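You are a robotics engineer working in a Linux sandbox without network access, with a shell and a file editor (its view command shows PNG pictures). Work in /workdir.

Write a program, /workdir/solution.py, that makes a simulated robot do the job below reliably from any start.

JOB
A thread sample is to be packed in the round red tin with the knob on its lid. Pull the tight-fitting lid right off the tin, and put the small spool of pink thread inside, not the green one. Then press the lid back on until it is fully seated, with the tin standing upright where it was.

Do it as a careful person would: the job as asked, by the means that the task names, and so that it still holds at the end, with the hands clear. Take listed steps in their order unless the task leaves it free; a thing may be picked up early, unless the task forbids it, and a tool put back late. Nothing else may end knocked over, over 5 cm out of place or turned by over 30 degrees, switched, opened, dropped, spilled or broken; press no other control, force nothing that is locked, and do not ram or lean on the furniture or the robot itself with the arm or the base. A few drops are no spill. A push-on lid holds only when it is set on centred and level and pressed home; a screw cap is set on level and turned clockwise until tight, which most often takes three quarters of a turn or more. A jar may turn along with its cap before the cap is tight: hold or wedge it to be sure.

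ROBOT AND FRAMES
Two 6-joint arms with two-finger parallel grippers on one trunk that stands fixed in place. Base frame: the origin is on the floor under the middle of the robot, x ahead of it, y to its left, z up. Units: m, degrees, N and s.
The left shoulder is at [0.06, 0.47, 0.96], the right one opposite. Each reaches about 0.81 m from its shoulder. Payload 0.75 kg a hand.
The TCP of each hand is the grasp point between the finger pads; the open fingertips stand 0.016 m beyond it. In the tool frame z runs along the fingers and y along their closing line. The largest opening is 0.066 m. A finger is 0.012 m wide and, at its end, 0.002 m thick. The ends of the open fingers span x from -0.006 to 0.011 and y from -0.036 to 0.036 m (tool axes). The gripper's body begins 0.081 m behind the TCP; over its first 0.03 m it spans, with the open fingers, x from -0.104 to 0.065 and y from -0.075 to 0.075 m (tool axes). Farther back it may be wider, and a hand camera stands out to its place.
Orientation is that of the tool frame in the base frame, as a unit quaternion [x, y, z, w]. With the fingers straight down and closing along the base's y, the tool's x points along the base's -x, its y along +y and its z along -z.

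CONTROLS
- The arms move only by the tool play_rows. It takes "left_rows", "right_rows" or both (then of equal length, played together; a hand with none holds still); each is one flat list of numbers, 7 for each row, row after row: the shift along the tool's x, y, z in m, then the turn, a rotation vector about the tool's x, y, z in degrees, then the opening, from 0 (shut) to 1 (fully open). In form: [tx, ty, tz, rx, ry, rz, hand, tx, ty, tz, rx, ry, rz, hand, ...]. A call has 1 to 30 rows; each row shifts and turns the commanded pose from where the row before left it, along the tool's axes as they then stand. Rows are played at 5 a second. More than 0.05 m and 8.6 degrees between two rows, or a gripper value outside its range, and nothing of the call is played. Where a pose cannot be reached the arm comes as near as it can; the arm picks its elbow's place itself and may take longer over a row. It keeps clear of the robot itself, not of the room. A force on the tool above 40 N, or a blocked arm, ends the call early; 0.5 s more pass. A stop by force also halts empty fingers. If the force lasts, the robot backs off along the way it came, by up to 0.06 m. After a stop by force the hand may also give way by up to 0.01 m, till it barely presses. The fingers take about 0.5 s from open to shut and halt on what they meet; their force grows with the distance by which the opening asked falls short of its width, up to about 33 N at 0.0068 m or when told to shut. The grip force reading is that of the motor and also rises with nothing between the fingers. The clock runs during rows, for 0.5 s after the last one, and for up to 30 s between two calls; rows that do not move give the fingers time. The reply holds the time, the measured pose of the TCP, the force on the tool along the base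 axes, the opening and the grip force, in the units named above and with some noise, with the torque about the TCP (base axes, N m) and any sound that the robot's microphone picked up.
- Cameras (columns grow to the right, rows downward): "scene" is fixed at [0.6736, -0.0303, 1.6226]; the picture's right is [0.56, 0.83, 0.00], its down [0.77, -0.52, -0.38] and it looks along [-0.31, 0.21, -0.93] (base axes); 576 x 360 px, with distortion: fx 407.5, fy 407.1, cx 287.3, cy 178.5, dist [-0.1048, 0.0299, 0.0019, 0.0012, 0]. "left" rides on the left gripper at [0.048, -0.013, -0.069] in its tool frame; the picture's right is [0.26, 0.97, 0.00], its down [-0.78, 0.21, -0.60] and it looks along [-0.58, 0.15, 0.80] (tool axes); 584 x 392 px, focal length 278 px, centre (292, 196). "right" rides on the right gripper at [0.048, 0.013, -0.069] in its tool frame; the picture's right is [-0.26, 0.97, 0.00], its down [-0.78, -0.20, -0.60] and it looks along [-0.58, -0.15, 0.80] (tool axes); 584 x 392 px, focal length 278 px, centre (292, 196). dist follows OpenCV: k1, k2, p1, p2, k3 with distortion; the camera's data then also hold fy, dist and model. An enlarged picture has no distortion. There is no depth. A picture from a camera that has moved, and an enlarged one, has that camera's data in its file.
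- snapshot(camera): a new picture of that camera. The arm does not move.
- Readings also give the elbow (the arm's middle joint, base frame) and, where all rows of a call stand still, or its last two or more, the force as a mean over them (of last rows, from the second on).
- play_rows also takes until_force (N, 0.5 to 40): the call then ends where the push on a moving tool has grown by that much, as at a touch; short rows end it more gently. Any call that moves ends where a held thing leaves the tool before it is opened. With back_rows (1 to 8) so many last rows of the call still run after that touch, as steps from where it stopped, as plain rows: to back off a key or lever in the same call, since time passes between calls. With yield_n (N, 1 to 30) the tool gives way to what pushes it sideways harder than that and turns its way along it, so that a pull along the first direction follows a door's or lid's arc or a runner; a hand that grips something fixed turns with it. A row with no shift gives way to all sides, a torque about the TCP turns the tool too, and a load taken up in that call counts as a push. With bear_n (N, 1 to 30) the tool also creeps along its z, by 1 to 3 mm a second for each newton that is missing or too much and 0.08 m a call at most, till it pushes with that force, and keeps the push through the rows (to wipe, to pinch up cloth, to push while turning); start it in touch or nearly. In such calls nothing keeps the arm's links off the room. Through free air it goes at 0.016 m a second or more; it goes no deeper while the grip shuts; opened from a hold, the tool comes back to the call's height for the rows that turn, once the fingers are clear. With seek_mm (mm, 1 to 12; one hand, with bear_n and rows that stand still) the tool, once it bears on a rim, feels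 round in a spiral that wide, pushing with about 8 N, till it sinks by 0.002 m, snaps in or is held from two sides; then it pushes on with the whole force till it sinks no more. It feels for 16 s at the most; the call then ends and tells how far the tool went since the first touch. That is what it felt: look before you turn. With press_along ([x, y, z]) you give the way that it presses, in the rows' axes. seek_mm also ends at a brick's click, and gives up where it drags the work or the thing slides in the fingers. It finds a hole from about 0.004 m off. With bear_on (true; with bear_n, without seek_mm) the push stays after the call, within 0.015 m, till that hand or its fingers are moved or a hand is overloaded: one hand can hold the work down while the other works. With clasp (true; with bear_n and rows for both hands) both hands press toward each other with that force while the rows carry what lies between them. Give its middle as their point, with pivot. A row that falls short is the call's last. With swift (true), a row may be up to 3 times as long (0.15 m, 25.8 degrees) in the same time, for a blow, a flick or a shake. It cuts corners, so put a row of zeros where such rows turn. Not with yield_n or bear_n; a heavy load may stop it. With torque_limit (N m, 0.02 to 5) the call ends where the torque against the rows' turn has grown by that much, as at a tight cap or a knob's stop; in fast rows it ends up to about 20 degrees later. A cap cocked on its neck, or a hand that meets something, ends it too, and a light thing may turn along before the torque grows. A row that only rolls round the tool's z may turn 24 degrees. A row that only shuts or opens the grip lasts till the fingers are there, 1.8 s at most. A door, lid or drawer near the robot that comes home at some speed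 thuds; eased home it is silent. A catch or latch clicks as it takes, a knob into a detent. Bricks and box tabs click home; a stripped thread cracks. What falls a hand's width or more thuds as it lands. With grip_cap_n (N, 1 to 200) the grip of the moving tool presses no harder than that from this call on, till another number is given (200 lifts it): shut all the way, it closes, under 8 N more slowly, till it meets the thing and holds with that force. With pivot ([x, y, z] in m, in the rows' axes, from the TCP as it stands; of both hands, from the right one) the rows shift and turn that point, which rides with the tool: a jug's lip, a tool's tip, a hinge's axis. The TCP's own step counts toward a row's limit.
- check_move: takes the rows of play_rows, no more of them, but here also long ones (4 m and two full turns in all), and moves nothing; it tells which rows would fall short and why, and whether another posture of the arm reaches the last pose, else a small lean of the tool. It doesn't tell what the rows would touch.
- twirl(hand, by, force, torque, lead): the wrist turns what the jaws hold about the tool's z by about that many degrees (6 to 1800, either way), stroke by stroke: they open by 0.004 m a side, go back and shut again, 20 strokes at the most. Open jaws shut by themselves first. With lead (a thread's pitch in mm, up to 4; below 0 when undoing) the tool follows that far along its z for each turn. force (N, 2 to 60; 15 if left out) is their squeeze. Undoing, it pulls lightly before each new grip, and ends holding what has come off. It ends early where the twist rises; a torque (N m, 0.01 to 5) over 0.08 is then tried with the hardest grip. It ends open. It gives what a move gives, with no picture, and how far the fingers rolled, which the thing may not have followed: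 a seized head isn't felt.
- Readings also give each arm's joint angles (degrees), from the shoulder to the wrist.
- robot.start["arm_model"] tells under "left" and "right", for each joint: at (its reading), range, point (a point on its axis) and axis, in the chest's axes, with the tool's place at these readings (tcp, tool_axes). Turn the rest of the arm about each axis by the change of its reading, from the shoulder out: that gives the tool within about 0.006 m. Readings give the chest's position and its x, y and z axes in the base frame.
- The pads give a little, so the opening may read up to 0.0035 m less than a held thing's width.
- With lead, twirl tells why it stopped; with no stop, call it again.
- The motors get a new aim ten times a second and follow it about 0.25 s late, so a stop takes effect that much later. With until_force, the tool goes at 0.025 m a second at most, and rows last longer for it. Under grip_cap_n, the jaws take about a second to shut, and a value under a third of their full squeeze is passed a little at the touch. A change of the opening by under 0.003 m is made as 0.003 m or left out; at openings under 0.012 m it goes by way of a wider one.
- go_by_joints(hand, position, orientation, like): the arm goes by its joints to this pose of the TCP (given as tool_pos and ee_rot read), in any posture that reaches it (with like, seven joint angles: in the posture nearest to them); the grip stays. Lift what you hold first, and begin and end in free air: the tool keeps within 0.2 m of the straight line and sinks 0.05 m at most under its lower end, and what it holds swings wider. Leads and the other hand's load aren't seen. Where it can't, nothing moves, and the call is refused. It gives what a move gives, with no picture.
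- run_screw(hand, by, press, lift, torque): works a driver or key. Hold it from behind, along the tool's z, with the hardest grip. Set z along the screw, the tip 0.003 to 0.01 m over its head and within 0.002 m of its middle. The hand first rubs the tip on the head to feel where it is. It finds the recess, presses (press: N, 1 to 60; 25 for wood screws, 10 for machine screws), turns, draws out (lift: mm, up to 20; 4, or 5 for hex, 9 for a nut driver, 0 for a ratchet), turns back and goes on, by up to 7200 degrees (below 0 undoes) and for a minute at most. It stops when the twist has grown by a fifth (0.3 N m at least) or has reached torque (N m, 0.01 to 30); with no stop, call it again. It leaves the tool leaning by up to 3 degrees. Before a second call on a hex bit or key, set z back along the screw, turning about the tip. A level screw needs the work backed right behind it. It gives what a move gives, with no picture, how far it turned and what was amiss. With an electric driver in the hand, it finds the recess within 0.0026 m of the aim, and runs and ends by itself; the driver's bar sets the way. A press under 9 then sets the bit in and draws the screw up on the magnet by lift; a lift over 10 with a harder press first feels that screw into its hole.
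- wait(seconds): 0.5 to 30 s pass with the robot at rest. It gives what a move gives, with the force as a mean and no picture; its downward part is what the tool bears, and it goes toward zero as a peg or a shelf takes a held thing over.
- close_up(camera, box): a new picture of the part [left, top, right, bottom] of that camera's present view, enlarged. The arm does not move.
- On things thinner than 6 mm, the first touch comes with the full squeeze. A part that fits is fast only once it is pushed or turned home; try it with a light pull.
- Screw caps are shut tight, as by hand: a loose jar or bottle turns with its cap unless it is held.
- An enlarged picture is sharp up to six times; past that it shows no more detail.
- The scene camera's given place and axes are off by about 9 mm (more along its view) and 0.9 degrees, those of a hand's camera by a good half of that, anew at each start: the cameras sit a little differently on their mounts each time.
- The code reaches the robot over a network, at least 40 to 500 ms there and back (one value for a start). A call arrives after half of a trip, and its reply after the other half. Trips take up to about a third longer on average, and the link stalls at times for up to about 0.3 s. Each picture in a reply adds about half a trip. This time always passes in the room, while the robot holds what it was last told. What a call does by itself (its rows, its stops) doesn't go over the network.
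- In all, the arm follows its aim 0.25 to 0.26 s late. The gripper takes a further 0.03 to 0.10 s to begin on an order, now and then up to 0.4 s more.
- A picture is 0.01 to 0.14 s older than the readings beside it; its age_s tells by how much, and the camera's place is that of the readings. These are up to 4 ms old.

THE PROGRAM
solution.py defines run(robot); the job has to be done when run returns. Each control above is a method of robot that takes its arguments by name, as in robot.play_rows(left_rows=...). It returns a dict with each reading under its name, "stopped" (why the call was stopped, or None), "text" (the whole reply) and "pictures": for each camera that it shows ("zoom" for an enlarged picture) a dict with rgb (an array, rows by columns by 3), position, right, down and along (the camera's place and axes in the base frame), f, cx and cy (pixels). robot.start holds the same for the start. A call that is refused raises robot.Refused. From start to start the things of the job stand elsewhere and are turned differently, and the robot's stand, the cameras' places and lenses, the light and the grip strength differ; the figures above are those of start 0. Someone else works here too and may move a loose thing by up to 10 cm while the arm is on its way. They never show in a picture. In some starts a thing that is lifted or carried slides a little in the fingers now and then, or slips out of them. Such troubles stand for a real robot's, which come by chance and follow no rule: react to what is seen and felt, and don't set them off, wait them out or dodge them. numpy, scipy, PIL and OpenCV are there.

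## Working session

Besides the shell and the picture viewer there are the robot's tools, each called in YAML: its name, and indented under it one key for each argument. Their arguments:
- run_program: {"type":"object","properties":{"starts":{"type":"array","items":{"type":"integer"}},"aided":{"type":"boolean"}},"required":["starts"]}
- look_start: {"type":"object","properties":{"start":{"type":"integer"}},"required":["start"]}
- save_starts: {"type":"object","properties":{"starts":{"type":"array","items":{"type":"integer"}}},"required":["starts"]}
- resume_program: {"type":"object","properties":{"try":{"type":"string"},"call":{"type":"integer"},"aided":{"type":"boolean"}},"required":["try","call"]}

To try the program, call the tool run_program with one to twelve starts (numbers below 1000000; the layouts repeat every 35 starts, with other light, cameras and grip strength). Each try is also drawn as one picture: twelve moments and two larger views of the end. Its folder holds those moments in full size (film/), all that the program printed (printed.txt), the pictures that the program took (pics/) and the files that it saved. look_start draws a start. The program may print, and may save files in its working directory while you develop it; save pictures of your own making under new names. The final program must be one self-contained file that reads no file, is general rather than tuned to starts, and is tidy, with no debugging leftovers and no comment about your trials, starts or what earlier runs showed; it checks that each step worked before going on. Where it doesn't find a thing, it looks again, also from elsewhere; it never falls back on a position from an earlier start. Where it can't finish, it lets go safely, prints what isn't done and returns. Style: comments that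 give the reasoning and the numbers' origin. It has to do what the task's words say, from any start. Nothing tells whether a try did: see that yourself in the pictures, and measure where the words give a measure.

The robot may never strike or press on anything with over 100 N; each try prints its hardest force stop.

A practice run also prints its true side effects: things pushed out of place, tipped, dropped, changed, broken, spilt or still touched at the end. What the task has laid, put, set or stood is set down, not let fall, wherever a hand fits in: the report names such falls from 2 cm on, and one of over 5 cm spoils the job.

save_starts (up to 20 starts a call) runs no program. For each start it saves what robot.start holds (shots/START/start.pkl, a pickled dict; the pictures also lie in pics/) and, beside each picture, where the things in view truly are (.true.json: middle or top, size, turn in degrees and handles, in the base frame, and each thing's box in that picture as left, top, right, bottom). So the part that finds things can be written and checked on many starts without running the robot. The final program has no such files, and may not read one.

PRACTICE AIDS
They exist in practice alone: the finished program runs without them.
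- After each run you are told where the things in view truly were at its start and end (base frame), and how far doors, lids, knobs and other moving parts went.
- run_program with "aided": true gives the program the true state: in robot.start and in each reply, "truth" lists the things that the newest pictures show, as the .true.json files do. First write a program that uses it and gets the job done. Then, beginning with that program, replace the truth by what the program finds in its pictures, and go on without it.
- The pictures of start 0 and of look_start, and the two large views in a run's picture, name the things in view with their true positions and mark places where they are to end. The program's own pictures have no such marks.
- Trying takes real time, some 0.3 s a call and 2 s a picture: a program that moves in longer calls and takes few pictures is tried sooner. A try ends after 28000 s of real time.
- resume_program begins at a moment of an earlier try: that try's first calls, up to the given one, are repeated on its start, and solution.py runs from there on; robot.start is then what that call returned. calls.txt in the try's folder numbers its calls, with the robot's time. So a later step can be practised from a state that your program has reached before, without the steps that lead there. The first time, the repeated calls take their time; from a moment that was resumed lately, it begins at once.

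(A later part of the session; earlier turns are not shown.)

```bash
cd /workdir && cat mk.sh && wc -l src/*.py dev.py && cat src/a_head.py src/b_vision.py
```

```text
#!/bin/sh
# mk.sh dev | final
cd /workdir
cat src/[a-e]_*.py > solution.py
[ "$1" = final ] || cat dev.py >> solution.py
python -c "import ast;ast.parse(open('solution.py').read())"
   65 src/a_head.py
  164 src/b_vision.py
   81 src/c_spool.py
  225 src/d_arm.py
  445 src/e_job.py
   71 dev.py
 1051 total
"""Open the red tin, put the pink spool into it and press the lid back on."""
from collections import namedtuple

import cv2
import numpy as np
from scipy.ndimage import distance_transform_edt, map_coordinates
from scipy.optimize import least_squares
from scipy.spatial.transform import Rotation

TABLE_Z = 0.75
TIN_RADIUS, RIM_Z, TIN_FLOOR_Z = 0.083, 0.81, 0.753
LID_RADIUS = 0.085
LID_DEPTH = 0.015
SEATED_Z = 0.811
KNOB_RADIUS, KNOB_HALF_HEIGHT, KNOB_RISE = 0.010, 0.006, 0.014
SPOOL_RADIUS, SPOOL_LENGTH = 0.014, 0.043
THREAD_RADIUS, THREAD_LENGTH = 0.0122, 0.032

UP = np.array([0.0, 0.0, 1.0])

Disc = namedtuple("Disc", "centre normal")
Spool = namedtuple("Spool", "centre axis match")


def turn(vector):
    """Rotation matrix of a rotation vector in radians."""
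    return Rotation.from_rotvec(vector).as_matrix()


def turn_between(a, b):
    """The shortest rotation that takes the unit vector a to b."""
    axis = np.cross(a, b)
    sine = np.linalg.norm(axis)
    return turn(axis * np.arctan2(sine, a @ b) / max(sine, 1e-12))


def unit(v):
    return v / np.linalg.norm(v, axis=-1, keepdims=True)


def ring(count, first=0.0, last=360.0):
    """Horizontal unit vectors, anticlockwise from above."""
    angles = np.radians(np.linspace(first, last, count, endpoint=False))
    return np.stack([np.cos(angles), np.sin(angles), 0 * angles], -1)


def grid(*ranges):
    """All combinations of the given values, as rows of a table."""
    return np.stack(np.meshgrid(*ranges, indexing="ij"), -1).reshape(-1, len(ranges))


def at_height(point, z):
    return np.array([point[0], point[1], z])


def apart(a, b):
    """Horizontal distance."""
    return np.linalg.norm((np.asarray(a) - b)[..., :2], axis=-1)


def slope(normal, other=UP):
    """Angle between two unit vectors, in degrees."""
    return np.degrees(np.arccos(np.clip(normal @ other, -1, 1)))


class View:
    """A picture, split into lightness and colour, with the pose of its camera."""

    def __init__(self, picture, white=None):
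        self.origin = np.array(picture["position"], float)
        self.axes = np.array([picture["right"], picture["down"], picture["along"]], float).T
        self.focal = np.array([picture["f"], picture.get("fy", picture["f"])], float)
        self.middle = np.array([picture["cx"], picture["cy"]], float)
        self.dist = np.array(picture.get("dist", np.zeros(5)), float)
        rgb = cv2.GaussianBlur(picture["rgb"].astype(np.float32), (0, 0), 1.0)
        tint = np.log((rgb[..., [0, 2]] + 10) / (rgb[..., [1]] + 10))
        if white is None:
            green = np.where(rgb.max(2) < 250, rgb[..., 1], 0)
            white = np.median(tint[green >= np.percentile(green, 80)], axis=0)
        self.white = white
        self.red, self.blue = np.moveaxis(tint - white, 2, 0)
        self.light = np.log(rgb[..., 1] + 30)
        self.value = np.log(rgb.max(2) + 10)
        self.clear = np.zeros(rgb.shape[:2], np.float32)
        self.clear[2:-2, 2:-2] = 1

    def project(self, points):
        local = (points - self.origin) @ self.axes
        x, y = np.moveaxis(local[..., :2] / np.maximum(local[..., 2:], 1e-3), -1, 0)
        k1, k2, p1, p2, k3 = self.dist
        r2 = np.minimum(x * x + y * y, 1.2)
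        gain = 1 + r2 * (k1 + r2 * (k2 + r2 * k3)) + 2 * p1 * y + 2 * p2 * x
        return np.stack([x * gain + p2 * r2, y * gain + p1 * r2], -1) * self.focal + self.middle

    def rays(self, pixels):
        flat = ((pixels - self.middle) / self.focal).reshape(-1, 1, 2)
        flat = cv2.undistortPoints(flat, np.eye(3), self.dist).reshape(-1, 2)
        return unit(np.c_[flat, np.ones(len(flat))] @ self.axes.T)

    @staticmethod
    def sample(image, pixels):
        return map_coordinates(image, [pixels[..., 1] - 0.5, pixels[..., 0] - 0.5], order=1)

    def sees(self, pixels):
        return self.sample(self.clear, pixels) > 0.99

    def hide(self, polygon):
        corners = np.clip(self.project(polygon), -5000, 5000).round().astype(np.int32)
        cv2.fillPoly(self.clear, [corners], 0)
        cv2.polylines(self.clear, [corners], True, 0, 7)

    def edges(self, curve, image, window):
        """Strongest rise of the image across a curve, from its left to its right."""
        pixels = self.project(curve)
        along = unit(np.gradient(pixels, axis=0) + 1e-9)
        across = np.stack([-along[:, 1], along[:, 0]], -1)
        steps = np.arange(-window - 1.5, window + 1.6, 0.25)
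        probes = pixels[:, None] + steps[:, None] * across[:, None]
        profile, seen = self.sample(image, probes), self.sees(probes)
        rise = (profile[:, 12:] - profile[:, :-12]) * (seen[:, 12:] & seen[:, :-12])
        found = pixels + steps[6:-6][rise.argmax(1), None] * across
        return found, across, rise.max(1) > 0.12, self.sees(pixels)


def fit_outline(view, outline, spread, windows):
    x = np.zeros(len(spread))
    for window in windows:
        parts = [view.edges(curve, image, window) for curve, image in outline(x)]
        found, across, strong, seen = (np.concatenate(p) for p in zip(*parts))

        def misses(x):
            points = np.vstack([curve for curve, _ in outline(x)])
            return ((view.project(points) - found) * across).sum(1)

        for _ in range(4):
            miss = misses(x)
            jacobian = np.stack([misses(x + step) - miss for step in np.eye(len(x)) * 1e-5], 1) / 1e-5
            weighted = jacobian.T * (strong & seen) / (1 + (4 * miss / window) ** 2)
            x = x - np.linalg.solve(weighted @ jacobian + np.diag(1 / spread ** 2),
                                    weighted @ miss + x / spread ** 2)
    agreed = (strong & seen & (np.abs(misses(x)) < 1.5)).sum()
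    return x, agreed / (seen.sum() + 5)


def finger_outlines(width):
    """Per finger, in tool axes: its edge from the far side over the tip to the camera's side."""
    side = np.array([[-0.0269, 0.0063, -0.0700], [-0.0004, 0, 0.0154], [0.0097, 0, 0.0154],
                     [0.0172, 0.0168, -0.0220], [0.0260, 0.0600, -0.0200], [0.0, 0.1500, -0.0500]])
    side = side + [0, width / 2, 0]
    return side, (side * [1, -1, 1])


def find_camera_offset(view, tcp, axes, width):
    """How far a hand camera truly sits from its given place, in tool axes."""
    edges = []
    for finger, order in zip(finger_outlines(width), (-1, 1)):
        far, heel, toe, near = finger[:4]
        for a, b, count in ((heel + 0.35 * (far - heel), heel, 14), (heel, toe, 8),
                            (toe, toe + 0.5 * (near - toe), 14)):
            edges.append((a + np.linspace(0.12, 0.88, count)[:, None] * (b - a))[::order])
    shifts = grid(*[np.arange(-0.018, 0.0181, 0.0015)] * 2, np.arange(-0.018, 0.0181, 0.003))
    score = 0
    for edge in edges:
        pixels = view.project(tcp + (edge - shifts[:, None]) @ axes.T)
        along = unit(pixels[:, -1:] - pixels[:, :1])
        across = 4 * np.stack([-along[..., 1], along[..., 0]], -1)
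        rise = view.sample(view.value, pixels + across) - view.sample(view.value, pixels - across)
        score = score + (np.clip(rise, 0, 0.7) * view.sees(pixels - across)).sum(1)
    rough = shifts[score.argmax()]
    x, support = fit_outline(
        view, lambda x: [(tcp + (edge - rough - x) @ axes.T, view.value) for edge in edges],
        np.full(3, 0.004), (8, 5, 3))
    return rough + x if support > 0.6 else None


def search_round(view, near, span, top, is_lid):
    radius = LID_RADIUS if is_lid else TIN_RADIUS
    outward = ring(48)
    face = np.vstack([0.3 * ring(6), 0.6 * ring(12)]) * radius
    best = np.asarray(near, float)
    for step, reach in ((0.008, span), (0.002, (0.01, 0.01))):
        centres = grid(best[0] + np.arange(-reach[0], reach[0] + 1e-6, step),
                       best[1] + np.arange(-reach[1], reach[1] + 1e-6, step), [top])
        edge = centres[:, None] + radius * outward
        edge[((view.origin - edge) * outward).sum(-1) > 0, 2] = TABLE_Z
        gap = (0.003 + step / 2) * outward
        inner, outer = view.project(edge - gap), view.project(edge + gap)
        seen = view.sees(inner) & view.sees(outer)
        rise = view.sample(view.light, outer) - view.sample(view.light, inner)
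        score = (np.clip(rise / 0.4, 0, 1) * seen).sum(1) / (seen.sum(1) + 4)
        pixels = view.project(centres[:, None] + face)
        seen = view.sees(pixels)
        agrees = (view.sample(view.red, pixels) > 0.5) == is_lid
        score *= np.minimum(1, 1.3 * (agrees & seen).sum(1) / (seen.sum(1) + 1))
        best = centres[score.argmax()]
    return best, score.max()


def knob_outline(view, centre, tilt):
    """The half of the knob's outline that lies away from the camera."""
    shape = tilt * [KNOB_RADIUS, KNOB_RADIUS, KNOB_HALF_HEIGHT]
    knob = centre + KNOB_RISE * tilt[:, 2]
    eye = np.linalg.solve(shape, view.origin - knob)
    toward = unit(eye)
    side = unit(np.cross(toward, np.linalg.solve(shape, view.axes[:, 1])))
    arc = ring(30, -10, 197) @ np.array([-side, np.cross(side, toward), toward])
    near = 1 / np.linalg.norm(eye)
    return knob + (arc * np.sqrt(1 - near ** 2) + near * toward) @ shape.T


def fit_disc(view, guess, is_lid, shift, lean, windows=(20, 10, 5, 3)):
    circle = ring(240) * (LID_RADIUS if is_lid else TIN_RADIUS)
    start = turn_between(UP, guess.normal)

    def pose(x):
        return guess.centre + x[:3], turn([x[3], x[4], 0]) @ start

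    def outline(x):
        centre, tilt = pose(x)
        curves = [(centre + circle @ tilt.T, view.light)]
        if is_lid:
            curves.append((knob_outline(view, centre, tilt), view.red))
        return curves

    x, support = fit_outline(view, outline, np.array([shift] * 3 + [np.radians(lean)] * 2), windows)
    centre, tilt = pose(x)
    return Disc(centre, tilt[:, 2]), support
```

```bash
cd /workdir && cat src/c_spool.py src/d_arm.py
```

```text
def thread_cover(view, rays, centre, axis):
    """How far each ray's pixel (0 to 1) would show the thread of a spool in that pose."""
    eye = view.origin - centre
    blur = np.linalg.norm(eye) / view.focal[0]
    eye_along, ray_along = eye @ axis, rays @ axis
    eye_across, ray_across = eye - eye_along * axis, rays - np.outer(ray_along, axis)
    sine = np.linalg.norm(ray_across, axis=1) + 1e-9

    def off_axis(depth):
        return np.linalg.norm(eye_across + depth[:, None] * ray_across, axis=1)

    nearest = -(ray_across @ eye_across) / sine ** 2
    miss = off_axis(nearest)
    hit = nearest - np.sqrt(np.maximum(THREAD_RADIUS ** 2 - miss ** 2, 0)) / sine
    margins = [THREAD_RADIUS - miss, (THREAD_LENGTH / 2 - np.abs(eye_along + hit * ray_along)) * sine]
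    if abs(eye_along) > THREAD_LENGTH:
        flange = (np.sign(eye_along) * THREAD_LENGTH / 2 - eye_along) / (ray_along + 1e-12)
        margins.append((off_axis(flange) - SPOOL_RADIUS) * np.abs(ray_along))
    return 0.5 + 0.5 * np.tanh(np.min(margins, axis=0) / blur)


def fit_spool(view, rays, shown, stride, middle, floor, heading):
    lying = heading is not None
    height = floor + (SPOOL_RADIUS if lying else SPOOL_LENGTH / 2)
    guess = view.origin + middle * (height - view.origin[2]) / middle[2]
    weight = stride / np.sqrt(0.6 * stride * np.sqrt(shown.sum()))

    def pose(x):
        axis = ring(1, heading + 3 * x[3])[0] if lying else UP
        return guess + x[:3] / 1000, axis

    def misses(x):
        return np.r_[(thread_cover(view, rays, *pose(x)) - shown) * weight, x[2] / 6, x[3] / 50]

    for _ in range(2):
        cover = thread_cover(view, rays, *pose(np.zeros(4)))
        drawn = unit(cover @ rays + 1e-6 * middle)
        guess = guess + (middle / middle[2] - drawn / drawn[2]) * (height - view.origin[2])
    centre, axis = pose(least_squares(misses, np.zeros(4), diff_step=None, max_nfev=15).x)
    cover = thread_cover(view, rays, centre, axis)
    return Spool(centre, axis, np.minimum(cover, shown).sum() / np.maximum(cover, shown).sum())


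def find_spools(view, colour, floor=TABLE_Z):
    if colour == "pink":
        tone = view.red * ((view.red < 0.7) & (view.blue > 0.14 * view.red))
    else:
        tone = -np.maximum(view.red, view.blue)
    mask = cv2.morphologyEx(((tone > 0.22) & (view.clear > 0)).astype(np.uint8),
                            cv2.MORPH_OPEN, np.ones((3, 3), np.uint8))
    count, labels, stats, middles = cv2.connectedComponentsWithStats(mask)
    spools = []
    for label in range(1, count):
        left, top, width, height, area = stats[label]
        middle = view.rays(middles[label] + 0.5)[0]
        distance = (floor + 0.02 - view.origin[2]) / min(middle[2], -1e-3)
        size = SPOOL_LENGTH * view.focal[0] / distance / (middle @ view.axes[:, 2]) ** 1.5
        if area < 25 or not 0 < distance < 0.7 or not 0.04 < area / size ** 2 < 1.3:
            continue
        pad = int(0.4 * size) + 3
        box = np.s_[max(top - pad, 0):top + height + pad, max(left - pad, 0):left + width + pad]
        blob, clear = labels[box] == label, view.clear[box] > 0
        away = distance_transform_edt(~blob)
        around = (away > 2 + 0.05 * size) & (away < pad) & clear
        if not around.any() or (view.red[box][around] > 0.3).mean() > 0.4:
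            continue
        level = np.percentile(tone[box][blob], 70)
        shown = np.clip(2 * tone[box] / level - 0.5, 0, 1) * (away < 4)
        stride = 1 + int(size / 40)
        rows, columns = np.mgrid[box[0].start:box[0].start + blob.shape[0]:stride,
                                 box[1].start:box[1].start + blob.shape[1]:stride]
        used = clear[::stride, ::stride]
        rays = view.rays(np.c_[columns[used], rows[used]] + 0.5)
        fits = [fit_spool(view, rays, shown[::stride, ::stride][used], stride, middle, floor, heading)
                for heading in (None, 0, 45, 90, 135)]
        best = max(fits, key=lambda fit: fit.match + 0.05 * fit.axis[2])
        if best.match > 0.3:
            spools.append(best)
    return sorted(spools, key=lambda spool: -spool.match)


class Setback(Exception):
    """A step did not work. The job goes on from a fresh look."""


JOINTS = [0, 1, 3, 4, 5, 6]
DOWN = np.diag([-1.0, 1.0, -1.0])
PAD_X = 0.004
WRIST_TO_TCP = 0.2
REACH = 0.58
TRAVEL_Z = 0.865
LEAD = np.radians([[0.12, -0.2, -0.12, 0.2, 0.2, 0.15], [-0.12, -2.5, -0.85, -0.2, -0.2, -0.2]])
LEAD_RANGE = np.radians([0.2, 1.3, 0.7, 0.2, 0.4, 0.2])


def tool_axes(heading, tilt):
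    return turn(np.radians([0, 0, heading])) @ turn(np.radians([0, -tilt, 0])) @ DOWN


def stand_off(point, axes, distance):
    return point - axes @ [min(PAD_X, 0.026 - 0.325 * distance), 0, distance]


class Arm:
    def __init__(self, robot, name):
        self.robot, self.name = robot, name
        model, chest = robot.start["arm_model"][name], np.array(robot.start["chest position"])
        self.zero = np.radians(model["at"])[JOINTS]
        self.limits = np.radians(model["range"])[JOINTS].T
        self.points = np.array(model["point"])[JOINTS] + chest
        self.pivots = unit(np.array(model["axis"], float)[JOINTS])
        self.zero_tcp = np.array(model["tcp"]) + chest
        self.zero_axes = Rotation.from_matrix(np.array(model["tool_axes"]).T).as_matrix()
        self.shoulder = self.points[1]
        self.lead = LEAD.copy()
        self.lean, self.bias = np.eye(3), np.zeros(3)
        self.opening, self.taken_from, self.parked = 1.0, None, False
        self.camera_offset = self.white = None
        self.adrift, self.sounds = True, ""
        self.read(robot.start)
        self.command = self.joints
        self.look(robot.start)

    def forward(self, joints):
        axes, shift, points, pivots = np.eye(3), np.zeros(3), [], []
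        for point, pivot, part in zip(self.points, self.pivots,
                                      turn(self.pivots * (joints - self.zero)[:, None])):
            points.append(axes @ point + shift)
            pivots.append(axes @ pivot)
            shift, axes = shift + axes @ (point - part @ point), axes @ part
        tcp = axes @ self.zero_tcp + shift
        return tcp, axes @ self.zero_axes, np.hstack([np.cross(pivots, tcp - points), pivots]).T

    def inverse(self, tcp, axes, joints):
        for _ in range(60):
            at, turned, jacobian = self.forward(joints)
            error = np.r_[tcp - at, Rotation.from_matrix(axes @ turned.T).as_rotvec()]
            if np.abs(error).max() < 1e-5:
                return joints
            step = jacobian.T @ np.linalg.solve(jacobian @ jacobian.T + 1e-5 * np.eye(6), error)
            joints = np.clip(joints + step * min(1, 0.3 / np.abs(step).max()), *self.limits)
        raise Setback(f"the {self.name} arm cannot reach {np.round(tcp, 3)}")

    def heading(self, point):
        return np.degrees(np.arctan2(point[1] - self.shoulder[1], point[0] - self.shoulder[0]))

    def stretch(self, tcp, axes):
        return np.linalg.norm(tcp - WRIST_TO_TCP * axes[:, 2] - self.shoulder, axis=-1)

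    def facing(self, point, distance, tilt=0):
        """Tool axes in the arm's plane, with the least tilt that reaches that far before the point."""
        for tilt in range(int(tilt), 61, 5):
            axes = tool_axes(self.heading(point), tilt)
            tcp = stand_off(point, axes, distance)
            if self.stretch(at_height(tcp, max(tcp[2], TRAVEL_Z)), axes) < REACH:
                return axes
        raise Setback(f"the {self.name} arm cannot reach {np.round(point, 3)}")

    def lean_at(self, tcp):
        heading = turn(np.radians([0, 0, self.heading(tcp)]))
        return heading @ self.lean @ heading.T

    def correct(self, seen, height):
        """Take a disc that is known to lie level at that height as the measure of the readings' error."""
        level = turn_between(seen.normal, UP)
        centre = self.tcp + level @ (seen.centre - self.tcp)
        heading = turn(np.radians([0, 0, self.heading(self.tcp)]))
        self.lean = heading.T @ level @ heading @ self.lean
        self.bias[2] += height - centre[2]
        self.read(self.reply)
        return Disc(at_height(centre, height), UP)

    def read(self, reply):
        self.reply = reply
        tcp = np.array(reply[self.name + "_tool_pos"])
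        axes = Rotation.from_quat(reply[self.name + "_ee_rot"]).as_matrix()
        self.joints = self.inverse(tcp, axes, np.radians(reply[self.name + "_joint angles"])[JOINTS])
        self.tcp = tcp + self.bias
        self.axes = self.lean_at(self.tcp) @ axes
        self.width = reply[self.name + "_gripper_width"]

    def look(self, reply=None):
        picture = (reply or self.robot.snapshot(camera=self.name))["pictures"][self.name]
        view = View(picture, self.white)
        lean = self.lean_at(self.tcp)
        view.origin = self.tcp + lean @ (view.origin + self.bias - self.tcp)
        view.axes = lean @ view.axes
        self.white = view.white
        if self.camera_offset is None and self.width > 0.06:
            self.camera_offset = find_camera_offset(view, self.tcp, self.axes, self.width)
        if self.camera_offset is not None:
            view.origin = view.origin + self.axes @ self.camera_offset
        for finger in finger_outlines(self.width):
            view.hide(self.tcp + finger @ self.axes.T)
        return view

    def play(self, commands, **options):
        rows, waiting, last = [], list(commands), self.command
        tcp, axes, _ = self.forward(last)
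        while waiting:
            to, turned, _ = self.forward(waiting[0])
            spin = Rotation.from_matrix(axes.T @ turned).as_rotvec(degrees=True)
            if np.linalg.norm(to - tcp) > 0.045 or np.linalg.norm(spin) > 8:
                waiting.insert(0, (last + waiting[0]) / 2)
                continue
            rows.append([*(axes.T @ (to - tcp)), *spin, self.opening])
            tcp, axes, last = to, turned, waiting.pop(0)
        for first in range(0, len(rows), 30):
            reply = self.robot.play_rows(**{self.name + "_rows": np.ravel(rows[first:first + 30]).tolist()}, **options)
            self.read(reply)
            self.sounds += " " + str(reply.get("heard", ""))
            if reply["stopped"]:
                self.command, self.adrift = self.joints, True
                raise Setback(f"the {self.name} arm {reply['stopped']}")
        self.command = last

    def anchor(self, tcp, axes):
        self.read(self.robot.go_by_joints(
            hand=self.name, position=tcp.tolist(), orientation=Rotation.from_matrix(axes).as_quat().tolist(),
            like=self.reply[self.name + "_joint angles"]))
        self.command, self.adrift = self.inverse(tcp, axes, self.joints), False

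    def move(self, tcp, axes, step=0.02, free=True):
        self.parked = False
        spin = Rotation.from_matrix(axes @ self.axes.T).as_rotvec()
        length = max(np.linalg.norm(tcp - self.tcp), 0.17 * np.linalg.norm(spin), 1e-6)
        joints = turned_at = self.joints
        lead, sense, run = self.command - joints, np.zeros(6), np.zeros(6)
        done, commands = 0.0, []
        while done < length:
            done += min(step, 0.004 + done, max(0.0025, (length - done) / 2))
            share = min(1, done / length)
            point = self.tcp + share * (tcp - self.tcp)
            before = joints
            joints = self.inverse(point - self.bias, self.lean_at(point).T @ turn(share * spin) @ self.axes, joints)
            moving = np.abs(joints - turned_at) > np.radians(0.08)
            now = np.where(moving, np.sign(joints - turned_at), sense)
            run = np.where(now == sense, run, 0) + np.abs(joints - before)
            sense, turned_at = now, np.where(moving, joints, turned_at)
            lead = np.select([sense > 0, sense < 0], self.lead, lead)
            commands += [joints + lead] if commands else [before + lead, joints + lead]
        self.play(commands + commands[-1:])
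        if free and not self.adrift:
            ran = np.array([sense > 0, sense < 0]) & (run > np.radians(0.25))
            self.lead += 0.5 * ran * (self.command - self.joints - self.lead)
            self.lead = np.clip(self.lead, LEAD - LEAD_RANGE, LEAD + LEAD_RANGE)
        return np.linalg.norm(self.tcp - tcp)

    def rise(self):
        if self.tcp[2] < TRAVEL_Z - 0.006:
            self.move(at_height(self.tcp, TRAVEL_Z), self.axes, 0.012)
        if self.adrift:
            self.anchor(*self.forward(self.command)[:2])

    def travel(self, tcp, axes):
        self.rise()
        self.move(at_height(tcp, max(tcp[2], TRAVEL_Z)), axes, 0.025)
        if tcp[2] < TRAVEL_Z:
            self.move(tcp, axes)

    def lower(self, tcp, axes):
        """Go down till what is held bears on something; tell how far above tcp that was."""
        aim = height = self.tcp[2] - tcp[2]
        while aim > -0.014:
            aim -= 0.005 if height - aim > 0.004 else np.clip(aim - 0.008, 0.005, 0.02)
            self.move(tcp + aim * UP, axes, 0.008, free=False)
            before, height = height, self.tcp[2] - tcp[2]
            if height - aim > 0.004 and before - height < 0.002:
                break
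        return height

    def unloaded(self):
        return self.joints + np.clip(self.command - self.joints, self.lead[1], self.lead[0])

    def press(self, force):
        """Bear straight down with that force (N)."""
        self.play([self.command] * 10, bear_n=force, press_along=(-UP @ self.axes).tolist())
        self.command, self.adrift = self.unloaded(), True

    def jaws(self, opening):
        self.opening = opening
        self.play([self.command] * 3)

    def take(self, least, most):
        self.jaws(0.0)
        if not least < self.width < most:
            raise Setback(f"the fingers shut to {self.width:.4f} m, so the grip missed")
        self.taken_from = self.tcp, self.axes

    def let_go(self, opening):
        self.play([self.unloaded()])
        self.taken_from = None
        self.jaws(opening)
        self.rise()

    def park(self):
        if self.parked:
            return
        tcp = self.shoulder * [1, 1.1, 1] + [0.21, 0, 0.07]
        if self.tcp[2] < 0.95:
            self.rise()
            self.move(at_height(0.7 * self.tcp + 0.3 * tcp, 0.96), self.axes, 0.025)
        self.anchor(tcp, DOWN)
        self.parked = True
```

```bash
cd /workdir && cat src/e_job.py
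```

```text
LID_ON_TABLE_Z = TABLE_Z + LID_DEPTH
KNOB_GRIP = 0.020
SPOOL_GRIP = 0.012
SPOOL_OPENING = 0.8

Obstacle = namedtuple("Obstacle", "centre radius top hollow")
Plan = namedtuple("Plan", "arm pick_axes place place_axes")


def hand_points(opening):
    points = []
    for back in np.linspace(0, 0.097, 9):
        inner = 0.033 * opening
        outer = min(inner + 0.003 + 0.43 * back, 0.075)
        points.append(grid([-0.34 * back, 0.0095 + 0.3 * back], [-outer, -inner, inner, outer], [0.016 - back]))
    points.append(grid(np.linspace(-0.104, 0.065, 9), np.linspace(-0.075, 0.075, 7), [-0.081]))
    points.append(grid([0.036, 0.06], [-0.025, 0, 0.025], [-0.057, -0.07]))
    return np.vstack(points)


HAND = hand_points(SPOOL_OPENING)


def clearance(tcps, axes, obstacles):
    points = np.reshape(tcps, (-1, 1, 3)) + HAND @ axes.T
    least = np.inf
    for centre, radius, top, hollow in obstacles:
        beside = apart(points, centre) - radius
        beside = np.abs(beside) if hollow else np.maximum(beside, 0)
        least = min(least, np.hypot(beside, np.maximum(points[..., 2] - top, 0)).min())
    behind_tips = HAND[:, 2] < -0.03
    return min(least, points[:, behind_tips, 2].min() - TABLE_Z)


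def bare_table(view, cells):
    pixels = view.project(cells)
    seen = view.sees(pixels)
    red, blue, light = (view.sample(cv2.GaussianBlur(image, (0, 0), 1.5), pixels)
                        for image in (view.red, view.blue, view.light))
    plain = seen & (np.abs(red) < 0.12) & (np.abs(blue) < 0.12)
    if not plain.any():
        return plain
    return plain & (light > np.percentile(light[plain], 70) - 0.7)


class Job:
    def __init__(self, robot):
        self.robot = robot
        self.arms = [Arm(robot, "left"), Arm(robot, "right")]
        self.arm = self.tin = self.lid = self.spool = self.green = None
        self.scene, self.surveys, self.bad_spots = None, [], []
        self.untouched, self.lid_aside, self.released_inside = True, False, False
        self.packed = self.closed = False

    # Looking

    def only(self, arm):
        for other in self.arms:
            if other is not arm:
                other.park()
        return arm

    def nearer_arm(self, point):
        return min(self.arms, key=lambda arm: apart(arm.shoulder, point))

    def look_at(self, arm, point, distance, tilt=0):
        axes = self.only(arm).facing(point, distance, tilt)
        arm.travel(stand_off(point, axes, distance), axes)
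        return arm.look()

    def survey(self, near):
        for side in (0, -0.2, 0.2, -0.4, 0.4, -0.6, 0.6):
            point = np.array([0.45 if self.tin is None else self.tin[0], near[1] + side, TABLE_Z + 0.02])
            if abs(point[1]) < 0.7:
                view = self.look_at(self.nearer_arm(point), point, 0.3, 20)
                self.surveys.append(view)
                yield view

    def find_lid(self):
        tops = [SEATED_Z] if self.untouched else [LID_ON_TABLE_Z, SEATED_Z, RIM_Z + LID_DEPTH]

        def search(view, near, span):
            return max((search_round(view, near, span, top, True) for top in tops), key=lambda hit: hit[1])

        def guesses():
            if self.lid is not None:
                yield self.lid.centre
            self.only(None)
            self.scene = View(self.robot.snapshot(camera="scene")["pictures"]["scene"])
            centre, score = search(self.scene, [0.5, 0.0], (0.25, 0.7))
            if score > 0.35:
                yield centre
            for view in self.survey(np.zeros(3) if self.tin is None else self.tin):
                centre, score = search(view, [0.5, 0.0], (0.25, 0.7))
                if score > 0.5:
                    yield centre

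        for guess in guesses():
            if self.untouched:
                self.arm = self.nearer_arm(guess)
            for _ in range(3):
                view = self.look_at(self.arm, guess, 0.12)
                centre, score = search(view, guess, (0.12, 0.12))
                lid, support = fit_disc(view, Disc(centre, UP), True, 0.01, 4)
                if score < 0.4 or support < 0.6:
                    break
                if apart(lid.centre, guess) < 0.03:
                    self.note_lid(lid)
                    return
                guess = lid.centre
        raise Setback("the lid is not to be seen")

    def note_lid(self, lid):
        if self.untouched:
            lid = self.arm.correct(lid, SEATED_Z)
            self.tin = at_height(lid.centre, RIM_Z)
        self.lid = lid

    def find_rim(self, arm, distances, tilt=0):
        rim = self.tin
        for distance in distances:
            view = self.look_at(arm, rim + KNOB_GRIP * UP, distance, tilt)
            centre, score = search_round(view, rim, (0.12, 0.12) if distance > 0.05 else (0.016, 0.016), RIM_Z, False)
            found, support = fit_disc(view, Disc(centre, UP), False, 0.01, 0.15 if arm is self.arm else 2)
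            if score < 0.4 or support < 0.6:
                raise Setback("the open tin is not to be seen")
            rim = found.centre
        if arm is self.arm or apart(rim, self.tin) > 0.03:
            self.tin = rim
        else:
            arm.bias[:2] += (self.tin - rim)[:2]
            arm.read(arm.reply)

    def spools_in(self, view, near, within):
        def on_table(spool, match):
            return spool.match > match and abs(spool.centre[0] - self.tin[0]) < 0.25

        for green in find_spools(view, "green"):
            if on_table(green, 0.6) and slope(unit(view.origin - green.centre)) < 60:
                self.green = green.centre
                break
        return [spool for spool in find_spools(view, "pink")
                if on_table(spool, 0.62) and apart(spool.centre, near) < within]

    def find_spool(self):
        def guesses():
            if self.spool is not None:
                yield self.spool.centre
            for view in self.survey(self.tin - [0, 0.2, 0] if self.spool is None else self.spool.centre):
                yield from (spool.centre for spool in self.spools_in(view, self.tin, np.inf))
            yield at_height(self.tin, TABLE_Z + 0.02)

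        for guess in guesses():
            arm = self.arm if apart(guess, self.tin) < TIN_RADIUS else self.nearer_arm(guess)
            for spool in self.spools_in(self.look_at(arm, guess, 0.16, 15), guess, 0.13):
                if spool.match > 0.72:
                    self.spool = spool
                    return True
        return False

    # Planning

    def obstacles(self):
        things = [Obstacle(self.tin, TIN_RADIUS, RIM_Z, True)]
        if self.lid_aside:
            things.append(Obstacle(self.lid.centre, LID_RADIUS, LID_ON_TABLE_Z + 0.003, False))
            things.append(Obstacle(self.lid.centre, KNOB_RADIUS, LID_ON_TABLE_Z + KNOB_GRIP, False))
        if self.green is not None:
            things.append(Obstacle(self.green, SPOOL_RADIUS + 0.005, TABLE_Z + SPOOL_LENGTH, False))
        return things

    def free_table(self):
        """Table cells, each with its distance from the nearest thing or edge."""
        xs, ys = self.tin[0] + np.arange(-0.16, 0.25, 0.005), np.arange(-0.8, 0.8, 0.005)
        cells = grid(xs, ys, [TABLE_Z])
        bare = np.any([bare_table(view, cells) for view in [self.scene] + self.surveys], axis=0)
        bare = cv2.medianBlur(bare.reshape(len(xs), -1).astype(np.uint8), 3)
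        room = 0.005 * distance_transform_edt(np.pad(bare, 1))[1:-1, 1:-1].ravel()
        for thing in self.obstacles():
            room = np.minimum(room, apart(cells, thing.centre) - thing.radius)
        for spot in self.bad_spots:
            room[apart(cells, spot) < 0.05] = 0
        return cells, room

    def lid_spot(self, tilt):
        arm = self.arm
        for side in (None, 0.25, 0.5):
            if side is not None:
                point = at_height(self.tin + [0, side * np.sign(arm.shoulder[1]), 0], TABLE_Z)
                self.surveys.append(self.look_at(arm, point, 0.3, 10))
            cells, room = self.free_table()
            gap = np.minimum(room, apart(cells, self.spool.centre) - 0.05) - LID_RADIUS
            out = apart(cells, arm.shoulder) - WRIST_TO_TCP * np.sin(np.radians(tilt))
            usable = ((gap > 0.015) & (cells[:, 0] > self.tin[0] - 0.02)
                      & (np.hypot(out, TRAVEL_Z + WRIST_TO_TCP - arm.shoulder[2]) < REACH))
            if usable.any():
                cost = apart(cells, self.tin) + 0.2 * out - 3 * np.minimum(gap, 0.035)
                return at_height(cells[np.where(usable, cost, np.inf).argmin()], LID_ON_TABLE_Z)
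        raise Setback("there is no free place for the lid")

    def grip_point(self, spool):
        return spool.centre + (SPOOL_GRIP if spool.axis[2] > 0.5 else 0.005) * UP

    def plan_spool(self):
        obstacles, grip = self.obstacles(), self.grip_point(self.spool)
        standing = self.spool.axis[2] > 0.5
        height = TABLE_Z + grip[2] - self.spool.centre[2] + (SPOOL_LENGTH / 2 if standing else SPOOL_RADIUS)
        grip = at_height(grip, height)

        def rate(arm, point, heading, tilt, distances):
            axes = tool_axes(heading, tilt)
            tcps = [stand_off(point, axes, distance) for distance in distances]
            tcps += [at_height(tcps[0], TRAVEL_Z), at_height(tcps[-1], max(tcps[-1][2], TRAVEL_Z))]
            stretch = arm.stretch(np.array(tcps), axes).max()
            off = abs((heading - arm.heading(point) + 180) % 360 - 180)
            if stretch > REACH + 0.015 or off > 105:
                return np.inf, axes
            gap = clearance(tcps, axes, obstacles)
            return (off / 60 + 150 * max(0, 0.025 - gap) + 1000 * max(0, 0.008 - gap)
                    + 300 * max(0, stretch - REACH + 0.005)), axes

        def best(options):
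            return min(options, key=lambda option: option[0])

        cells, room = self.free_table()
        nearness = apart(cells, self.arm.shoulder)
        usable = ((room > 0.05) & (cells[:, 0] > self.tin[0] - 0.06) & (apart(cells, grip) > 0.06)
                  & (nearness < apart(grip, self.arm.shoulder) - 0.04))
        plans = []
        for arm in self.arms:
            swings = np.arange(-90, 91, 15)
            if standing:
                headings = arm.heading(grip) + swings
            else:
                headings = np.degrees(np.arctan2(self.spool.axis[1], self.spool.axis[0])) + np.arange(0, 360, 90)
            for tilt in range(15 if standing else 0, 56, 5):
                cost, pick = best(rate(arm, grip, heading, tilt, (0, 0.035, 0.07, 0.12)) for heading in headings)
                if cost == np.inf:
                    continue
                cost += tilt / 20
                inside = at_height(self.tin, height + TIN_FLOOR_Z - TABLE_Z)
                options = [(*rate(arm, inside + shift * ring(1, heading)[0], heading, tilt, (0,)),
                            inside + shift * ring(1, heading)[0])
                           for heading in arm.heading(inside) + swings[3:-3] for shift in (0, 0.012, 0.024)]
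                extra, axes, place = best(options)
                plans.append((cost + extra + 0.3 * (arm is not self.arm), Plan(arm, pick, place, axes)))
                out = apart(cells, arm.shoulder) - WRIST_TO_TCP * np.sin(np.radians(tilt))
                spots = usable & (out < REACH - 0.025) & (nearness > 0.55)
                if spots.any():
                    index = np.where(spots, nearness - np.minimum(room, 0.08), np.inf).argmin()
                    place = at_height(cells[index], height)
                    extra, axes = best(rate(arm, place, heading, tilt, (0,))
                                       for heading in arm.heading(place) + swings[3:-3])
                    plans.append((cost + extra + 4 + 30 * max(0, nearness[index] - 0.6), Plan(arm, pick, place, axes)))
        cost, plan = best(plans) if plans else (np.inf, None)
        if cost > 20:
            raise Setback("no hand can get at the pink spool")
        return plan

    # The lid

    def take_lid(self, tilt):
        arm = self.only(self.arm)
        level = arm.facing(self.lid.centre, 0, tilt)
        for distance in (0.07, 0.03, 0.008, 0):
            axes = turn_between(UP, self.lid.normal) @ level
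            tcp = stand_off(self.lid.centre + KNOB_GRIP * self.lid.normal, axes, distance)
            if distance == 0:
                arm.move(tcp, axes, 0.004, free=False)
                break
            arm.travel(tcp, axes) if distance > 0.05 else arm.move(tcp, axes, 0.01)
            lid, support = fit_disc(arm.look(), self.lid, True, 0.005, 1.5)
            if support < 0.5:
                raise Setback("the lid is no longer where it was seen")
            self.note_lid(lid)
        arm.take(0.014, 0.024)
        self.untouched = self.lid_aside = False
        centre = arm.axes.T @ (self.lid.centre - arm.tcp)
        self.held = Disc(centre * [1, 0, 1], arm.axes.T @ self.lid.normal)
        arm.move(arm.tcp + 0.02 * self.lid.normal, arm.axes, 0.004, free=False)
        arm.rise()

    def see_held_lid(self):
        arm, view = self.arm, self.arm.look()
        knob = self.held.centre + KNOB_RISE * self.held.normal
        fits = []
        for swing in (0, 6, -6, 12, -12):
            normal = turn(np.radians([0, swing, 0])) @ self.held.normal
            guess = Disc(arm.tcp + arm.axes @ (knob - KNOB_RISE * normal), arm.axes @ normal)
            fits.append(fit_disc(view, guess, True, 0.002, 2))
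            if fits[-1][1] > 0.8:
                break
        lid, support = max(fits, key=lambda fit: fit[1])
        if support > 0.5:
            self.held = Disc(arm.axes.T @ (lid.centre - arm.tcp), arm.axes.T @ lid.normal)

    def pose_for_lid(self, centre, tilt):
        axes = tool_axes(self.arm.heading(centre), tilt)
        axes = turn_between(axes @ self.held.normal, UP) @ axes
        return centre - axes @ self.held.centre, axes

    def lid_tilt(self):
        return round(slope(-self.arm.facing(self.tin + KNOB_GRIP * UP, 0)[:, 2]))

    def lay_lid_aside(self):
        self.find_lid()
        if self.lid.centre[2] < LID_ON_TABLE_Z + 0.012 and slope(self.lid.normal) < 6 \
                and apart(self.lid.centre, self.tin) > TIN_RADIUS + LID_RADIUS + 0.008:
            self.lid_aside = True
            return
        if self.untouched:
            centre, score = search_round(self.scene, self.tin, (0.05, 0.05), SEATED_Z, True)
            if score > 0.35:
                self.scene.origin[:2] += (self.tin - centre)[:2]
        if self.spool is None and not self.find_spool():
            raise Setback("the pink spool is not to be seen")
        arm, tilt = self.arm, self.lid_tilt()
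        spot = self.lid_spot(tilt)
        self.take_lid(tilt)
        self.see_held_lid()
        tcp, axes = self.pose_for_lid(spot, tilt)
        self.lid = Disc(spot, UP)
        arm.move(at_height(tcp, TRAVEL_Z), axes, 0.015)
        if arm.lower(tcp, axes) > 0.015:
            self.bad_spots.append(spot)
            raise Setback("the lid met something above the table")
        arm.let_go(1.0)

    def close_tin(self):
        arm, tilt = self.arm, self.lid_tilt()
        self.find_rim(arm, (0.1, 0.04), tilt)
        seat = self.tin + (SEATED_Z - RIM_Z) * UP
        self.find_lid()
        self.take_lid(tilt)
        self.lid = Disc(seat, UP)
        tcp, axes = self.pose_for_lid(seat, tilt)
        arm.move(at_height(tcp, TRAVEL_Z), axes, 0.015)
        arm.sounds = ""
        for nudge in [np.zeros(3), np.zeros(3), *(0.003 * ring(4))]:
            self.see_held_lid()
            tcp, axes = self.pose_for_lid(seat + nudge, tilt)
            for _ in range(3):
                arm.move(tcp + 0.021 * UP, axes, 0.005)
                if apart(arm.tcp, tcp) < 0.0016:
                    break
                arm.move(tcp + 0.035 * UP, axes, 0.005)
            arm.lower(tcp, axes)
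            arm.press(14)
            if arm.tcp[2] - tcp[2] < 0.006:
                break
            arm.press(3)
            arm.rise()
        else:
            raise Setback("the lid does not slip over the rim")
        for force in (22, 30):
            if "snap" not in arm.sounds:
                arm.press(force)
        arm.press(5)
        arm.let_go(1.0)
        if arm.sounds.rfind("pop") > arm.sounds.rfind("snap"):
            raise Setback("the lid came loose again")
        lid, support = fit_disc(self.look_at(arm, seat + KNOB_GRIP * UP, 0.04, tilt), self.lid, True, 0.005, 2)
        if support < 0.6 or lid.centre[2] - seat[2] > 0.002 or slope(lid.normal) > 1.5:
            raise Setback("the lid is not fully seated")
        self.closed = True

    # The spool

    def pack_spool(self):
        if not self.find_spool():
            if not self.released_inside:
                raise Setback("the pink spool is not to be seen")
            self.packed = True
            return
        if apart(self.spool.centre, self.tin) < TIN_RADIUS - 0.005:
            self.packed = True
            return
        plan = self.plan_spool()
        into_tin = apart(plan.place, self.tin) < TIN_RADIUS
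        if into_tin:
            before = self.tin
            self.find_rim(plan.arm, (0.1,))
            if apart(before, self.tin) > 0.006:
                plan = self.plan_spool()
                into_tin = apart(plan.place, self.tin) < TIN_RADIUS
        arm, axes = self.only(plan.arm), plan.pick_axes
        for distance, slack in ((0.12, 0.03), (0.07, 0.015), (0.03, 0.012), (0, 0.008)):
            tcp = stand_off(self.grip_point(self.spool), axes, distance)
            if distance > 0.1:
                arm.travel(tcp, axes)
                arm.jaws(SPOOL_OPENING)
            elif arm.move(tcp, axes, 0.01, free=distance > 0) > 0.009:
                raise Setback("the hand met something on its way to the spool")
            seen = self.spools_in(arm.look(), self.spool.centre, slack)
            if not seen:
                raise Setback("the spool is no longer where it was seen")
            if distance > 0:
                self.spool = seen[0]
        arm.take(0.018, 0.047)
        offset = axes.T @ (self.grip_point(self.spool) - arm.tcp) * [1, 0, 1]
        self.spool = self.spool._replace(centre=at_height(plan.place, self.spool.centre[2]))
        tcp = at_height(plan.place - plan.place_axes @ offset, arm.tcp[2] + into_tin * (TIN_FLOOR_Z - TABLE_Z))
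        arm.rise()
        arm.move(at_height(tcp, TRAVEL_Z), plan.place_axes, 0.015)
        if arm.lower(tcp, plan.place_axes) > 0.02:
            raise Setback("the spool met something on its way down")
        arm.let_go(SPOOL_OPENING)
        arm.jaws(1.0)
        self.released_inside = into_tin

    # The whole job

    def recover(self):
        for arm in self.arms:
            if arm.parked:
                continue
            self.robot.wait(seconds=1.5)
            if arm.taken_from is not None and arm.width > 0.01:
                tcp, axes = arm.taken_from
                arm.travel(at_height(tcp, TRAVEL_Z), axes)
                arm.lower(tcp, axes)
            arm.let_go(max(arm.opening, SPOOL_OPENING))
            arm.jaws(1.0)

    def work(self):
        self.only(None)
        for _ in range(14):
            try:
                if not self.lid_aside:
                    self.lay_lid_aside()
                elif not self.packed:
                    self.pack_spool()
                else:
                    self.close_tin()
                    break
            except (Setback, self.robot.Refused) as setback:
                print(f"Trying again, because {setback}.")
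                self.recover()
        self.only(None)


def run(robot):
    job = Job(robot)
    job.work()
    print("done" if job.closed else "not done")
```

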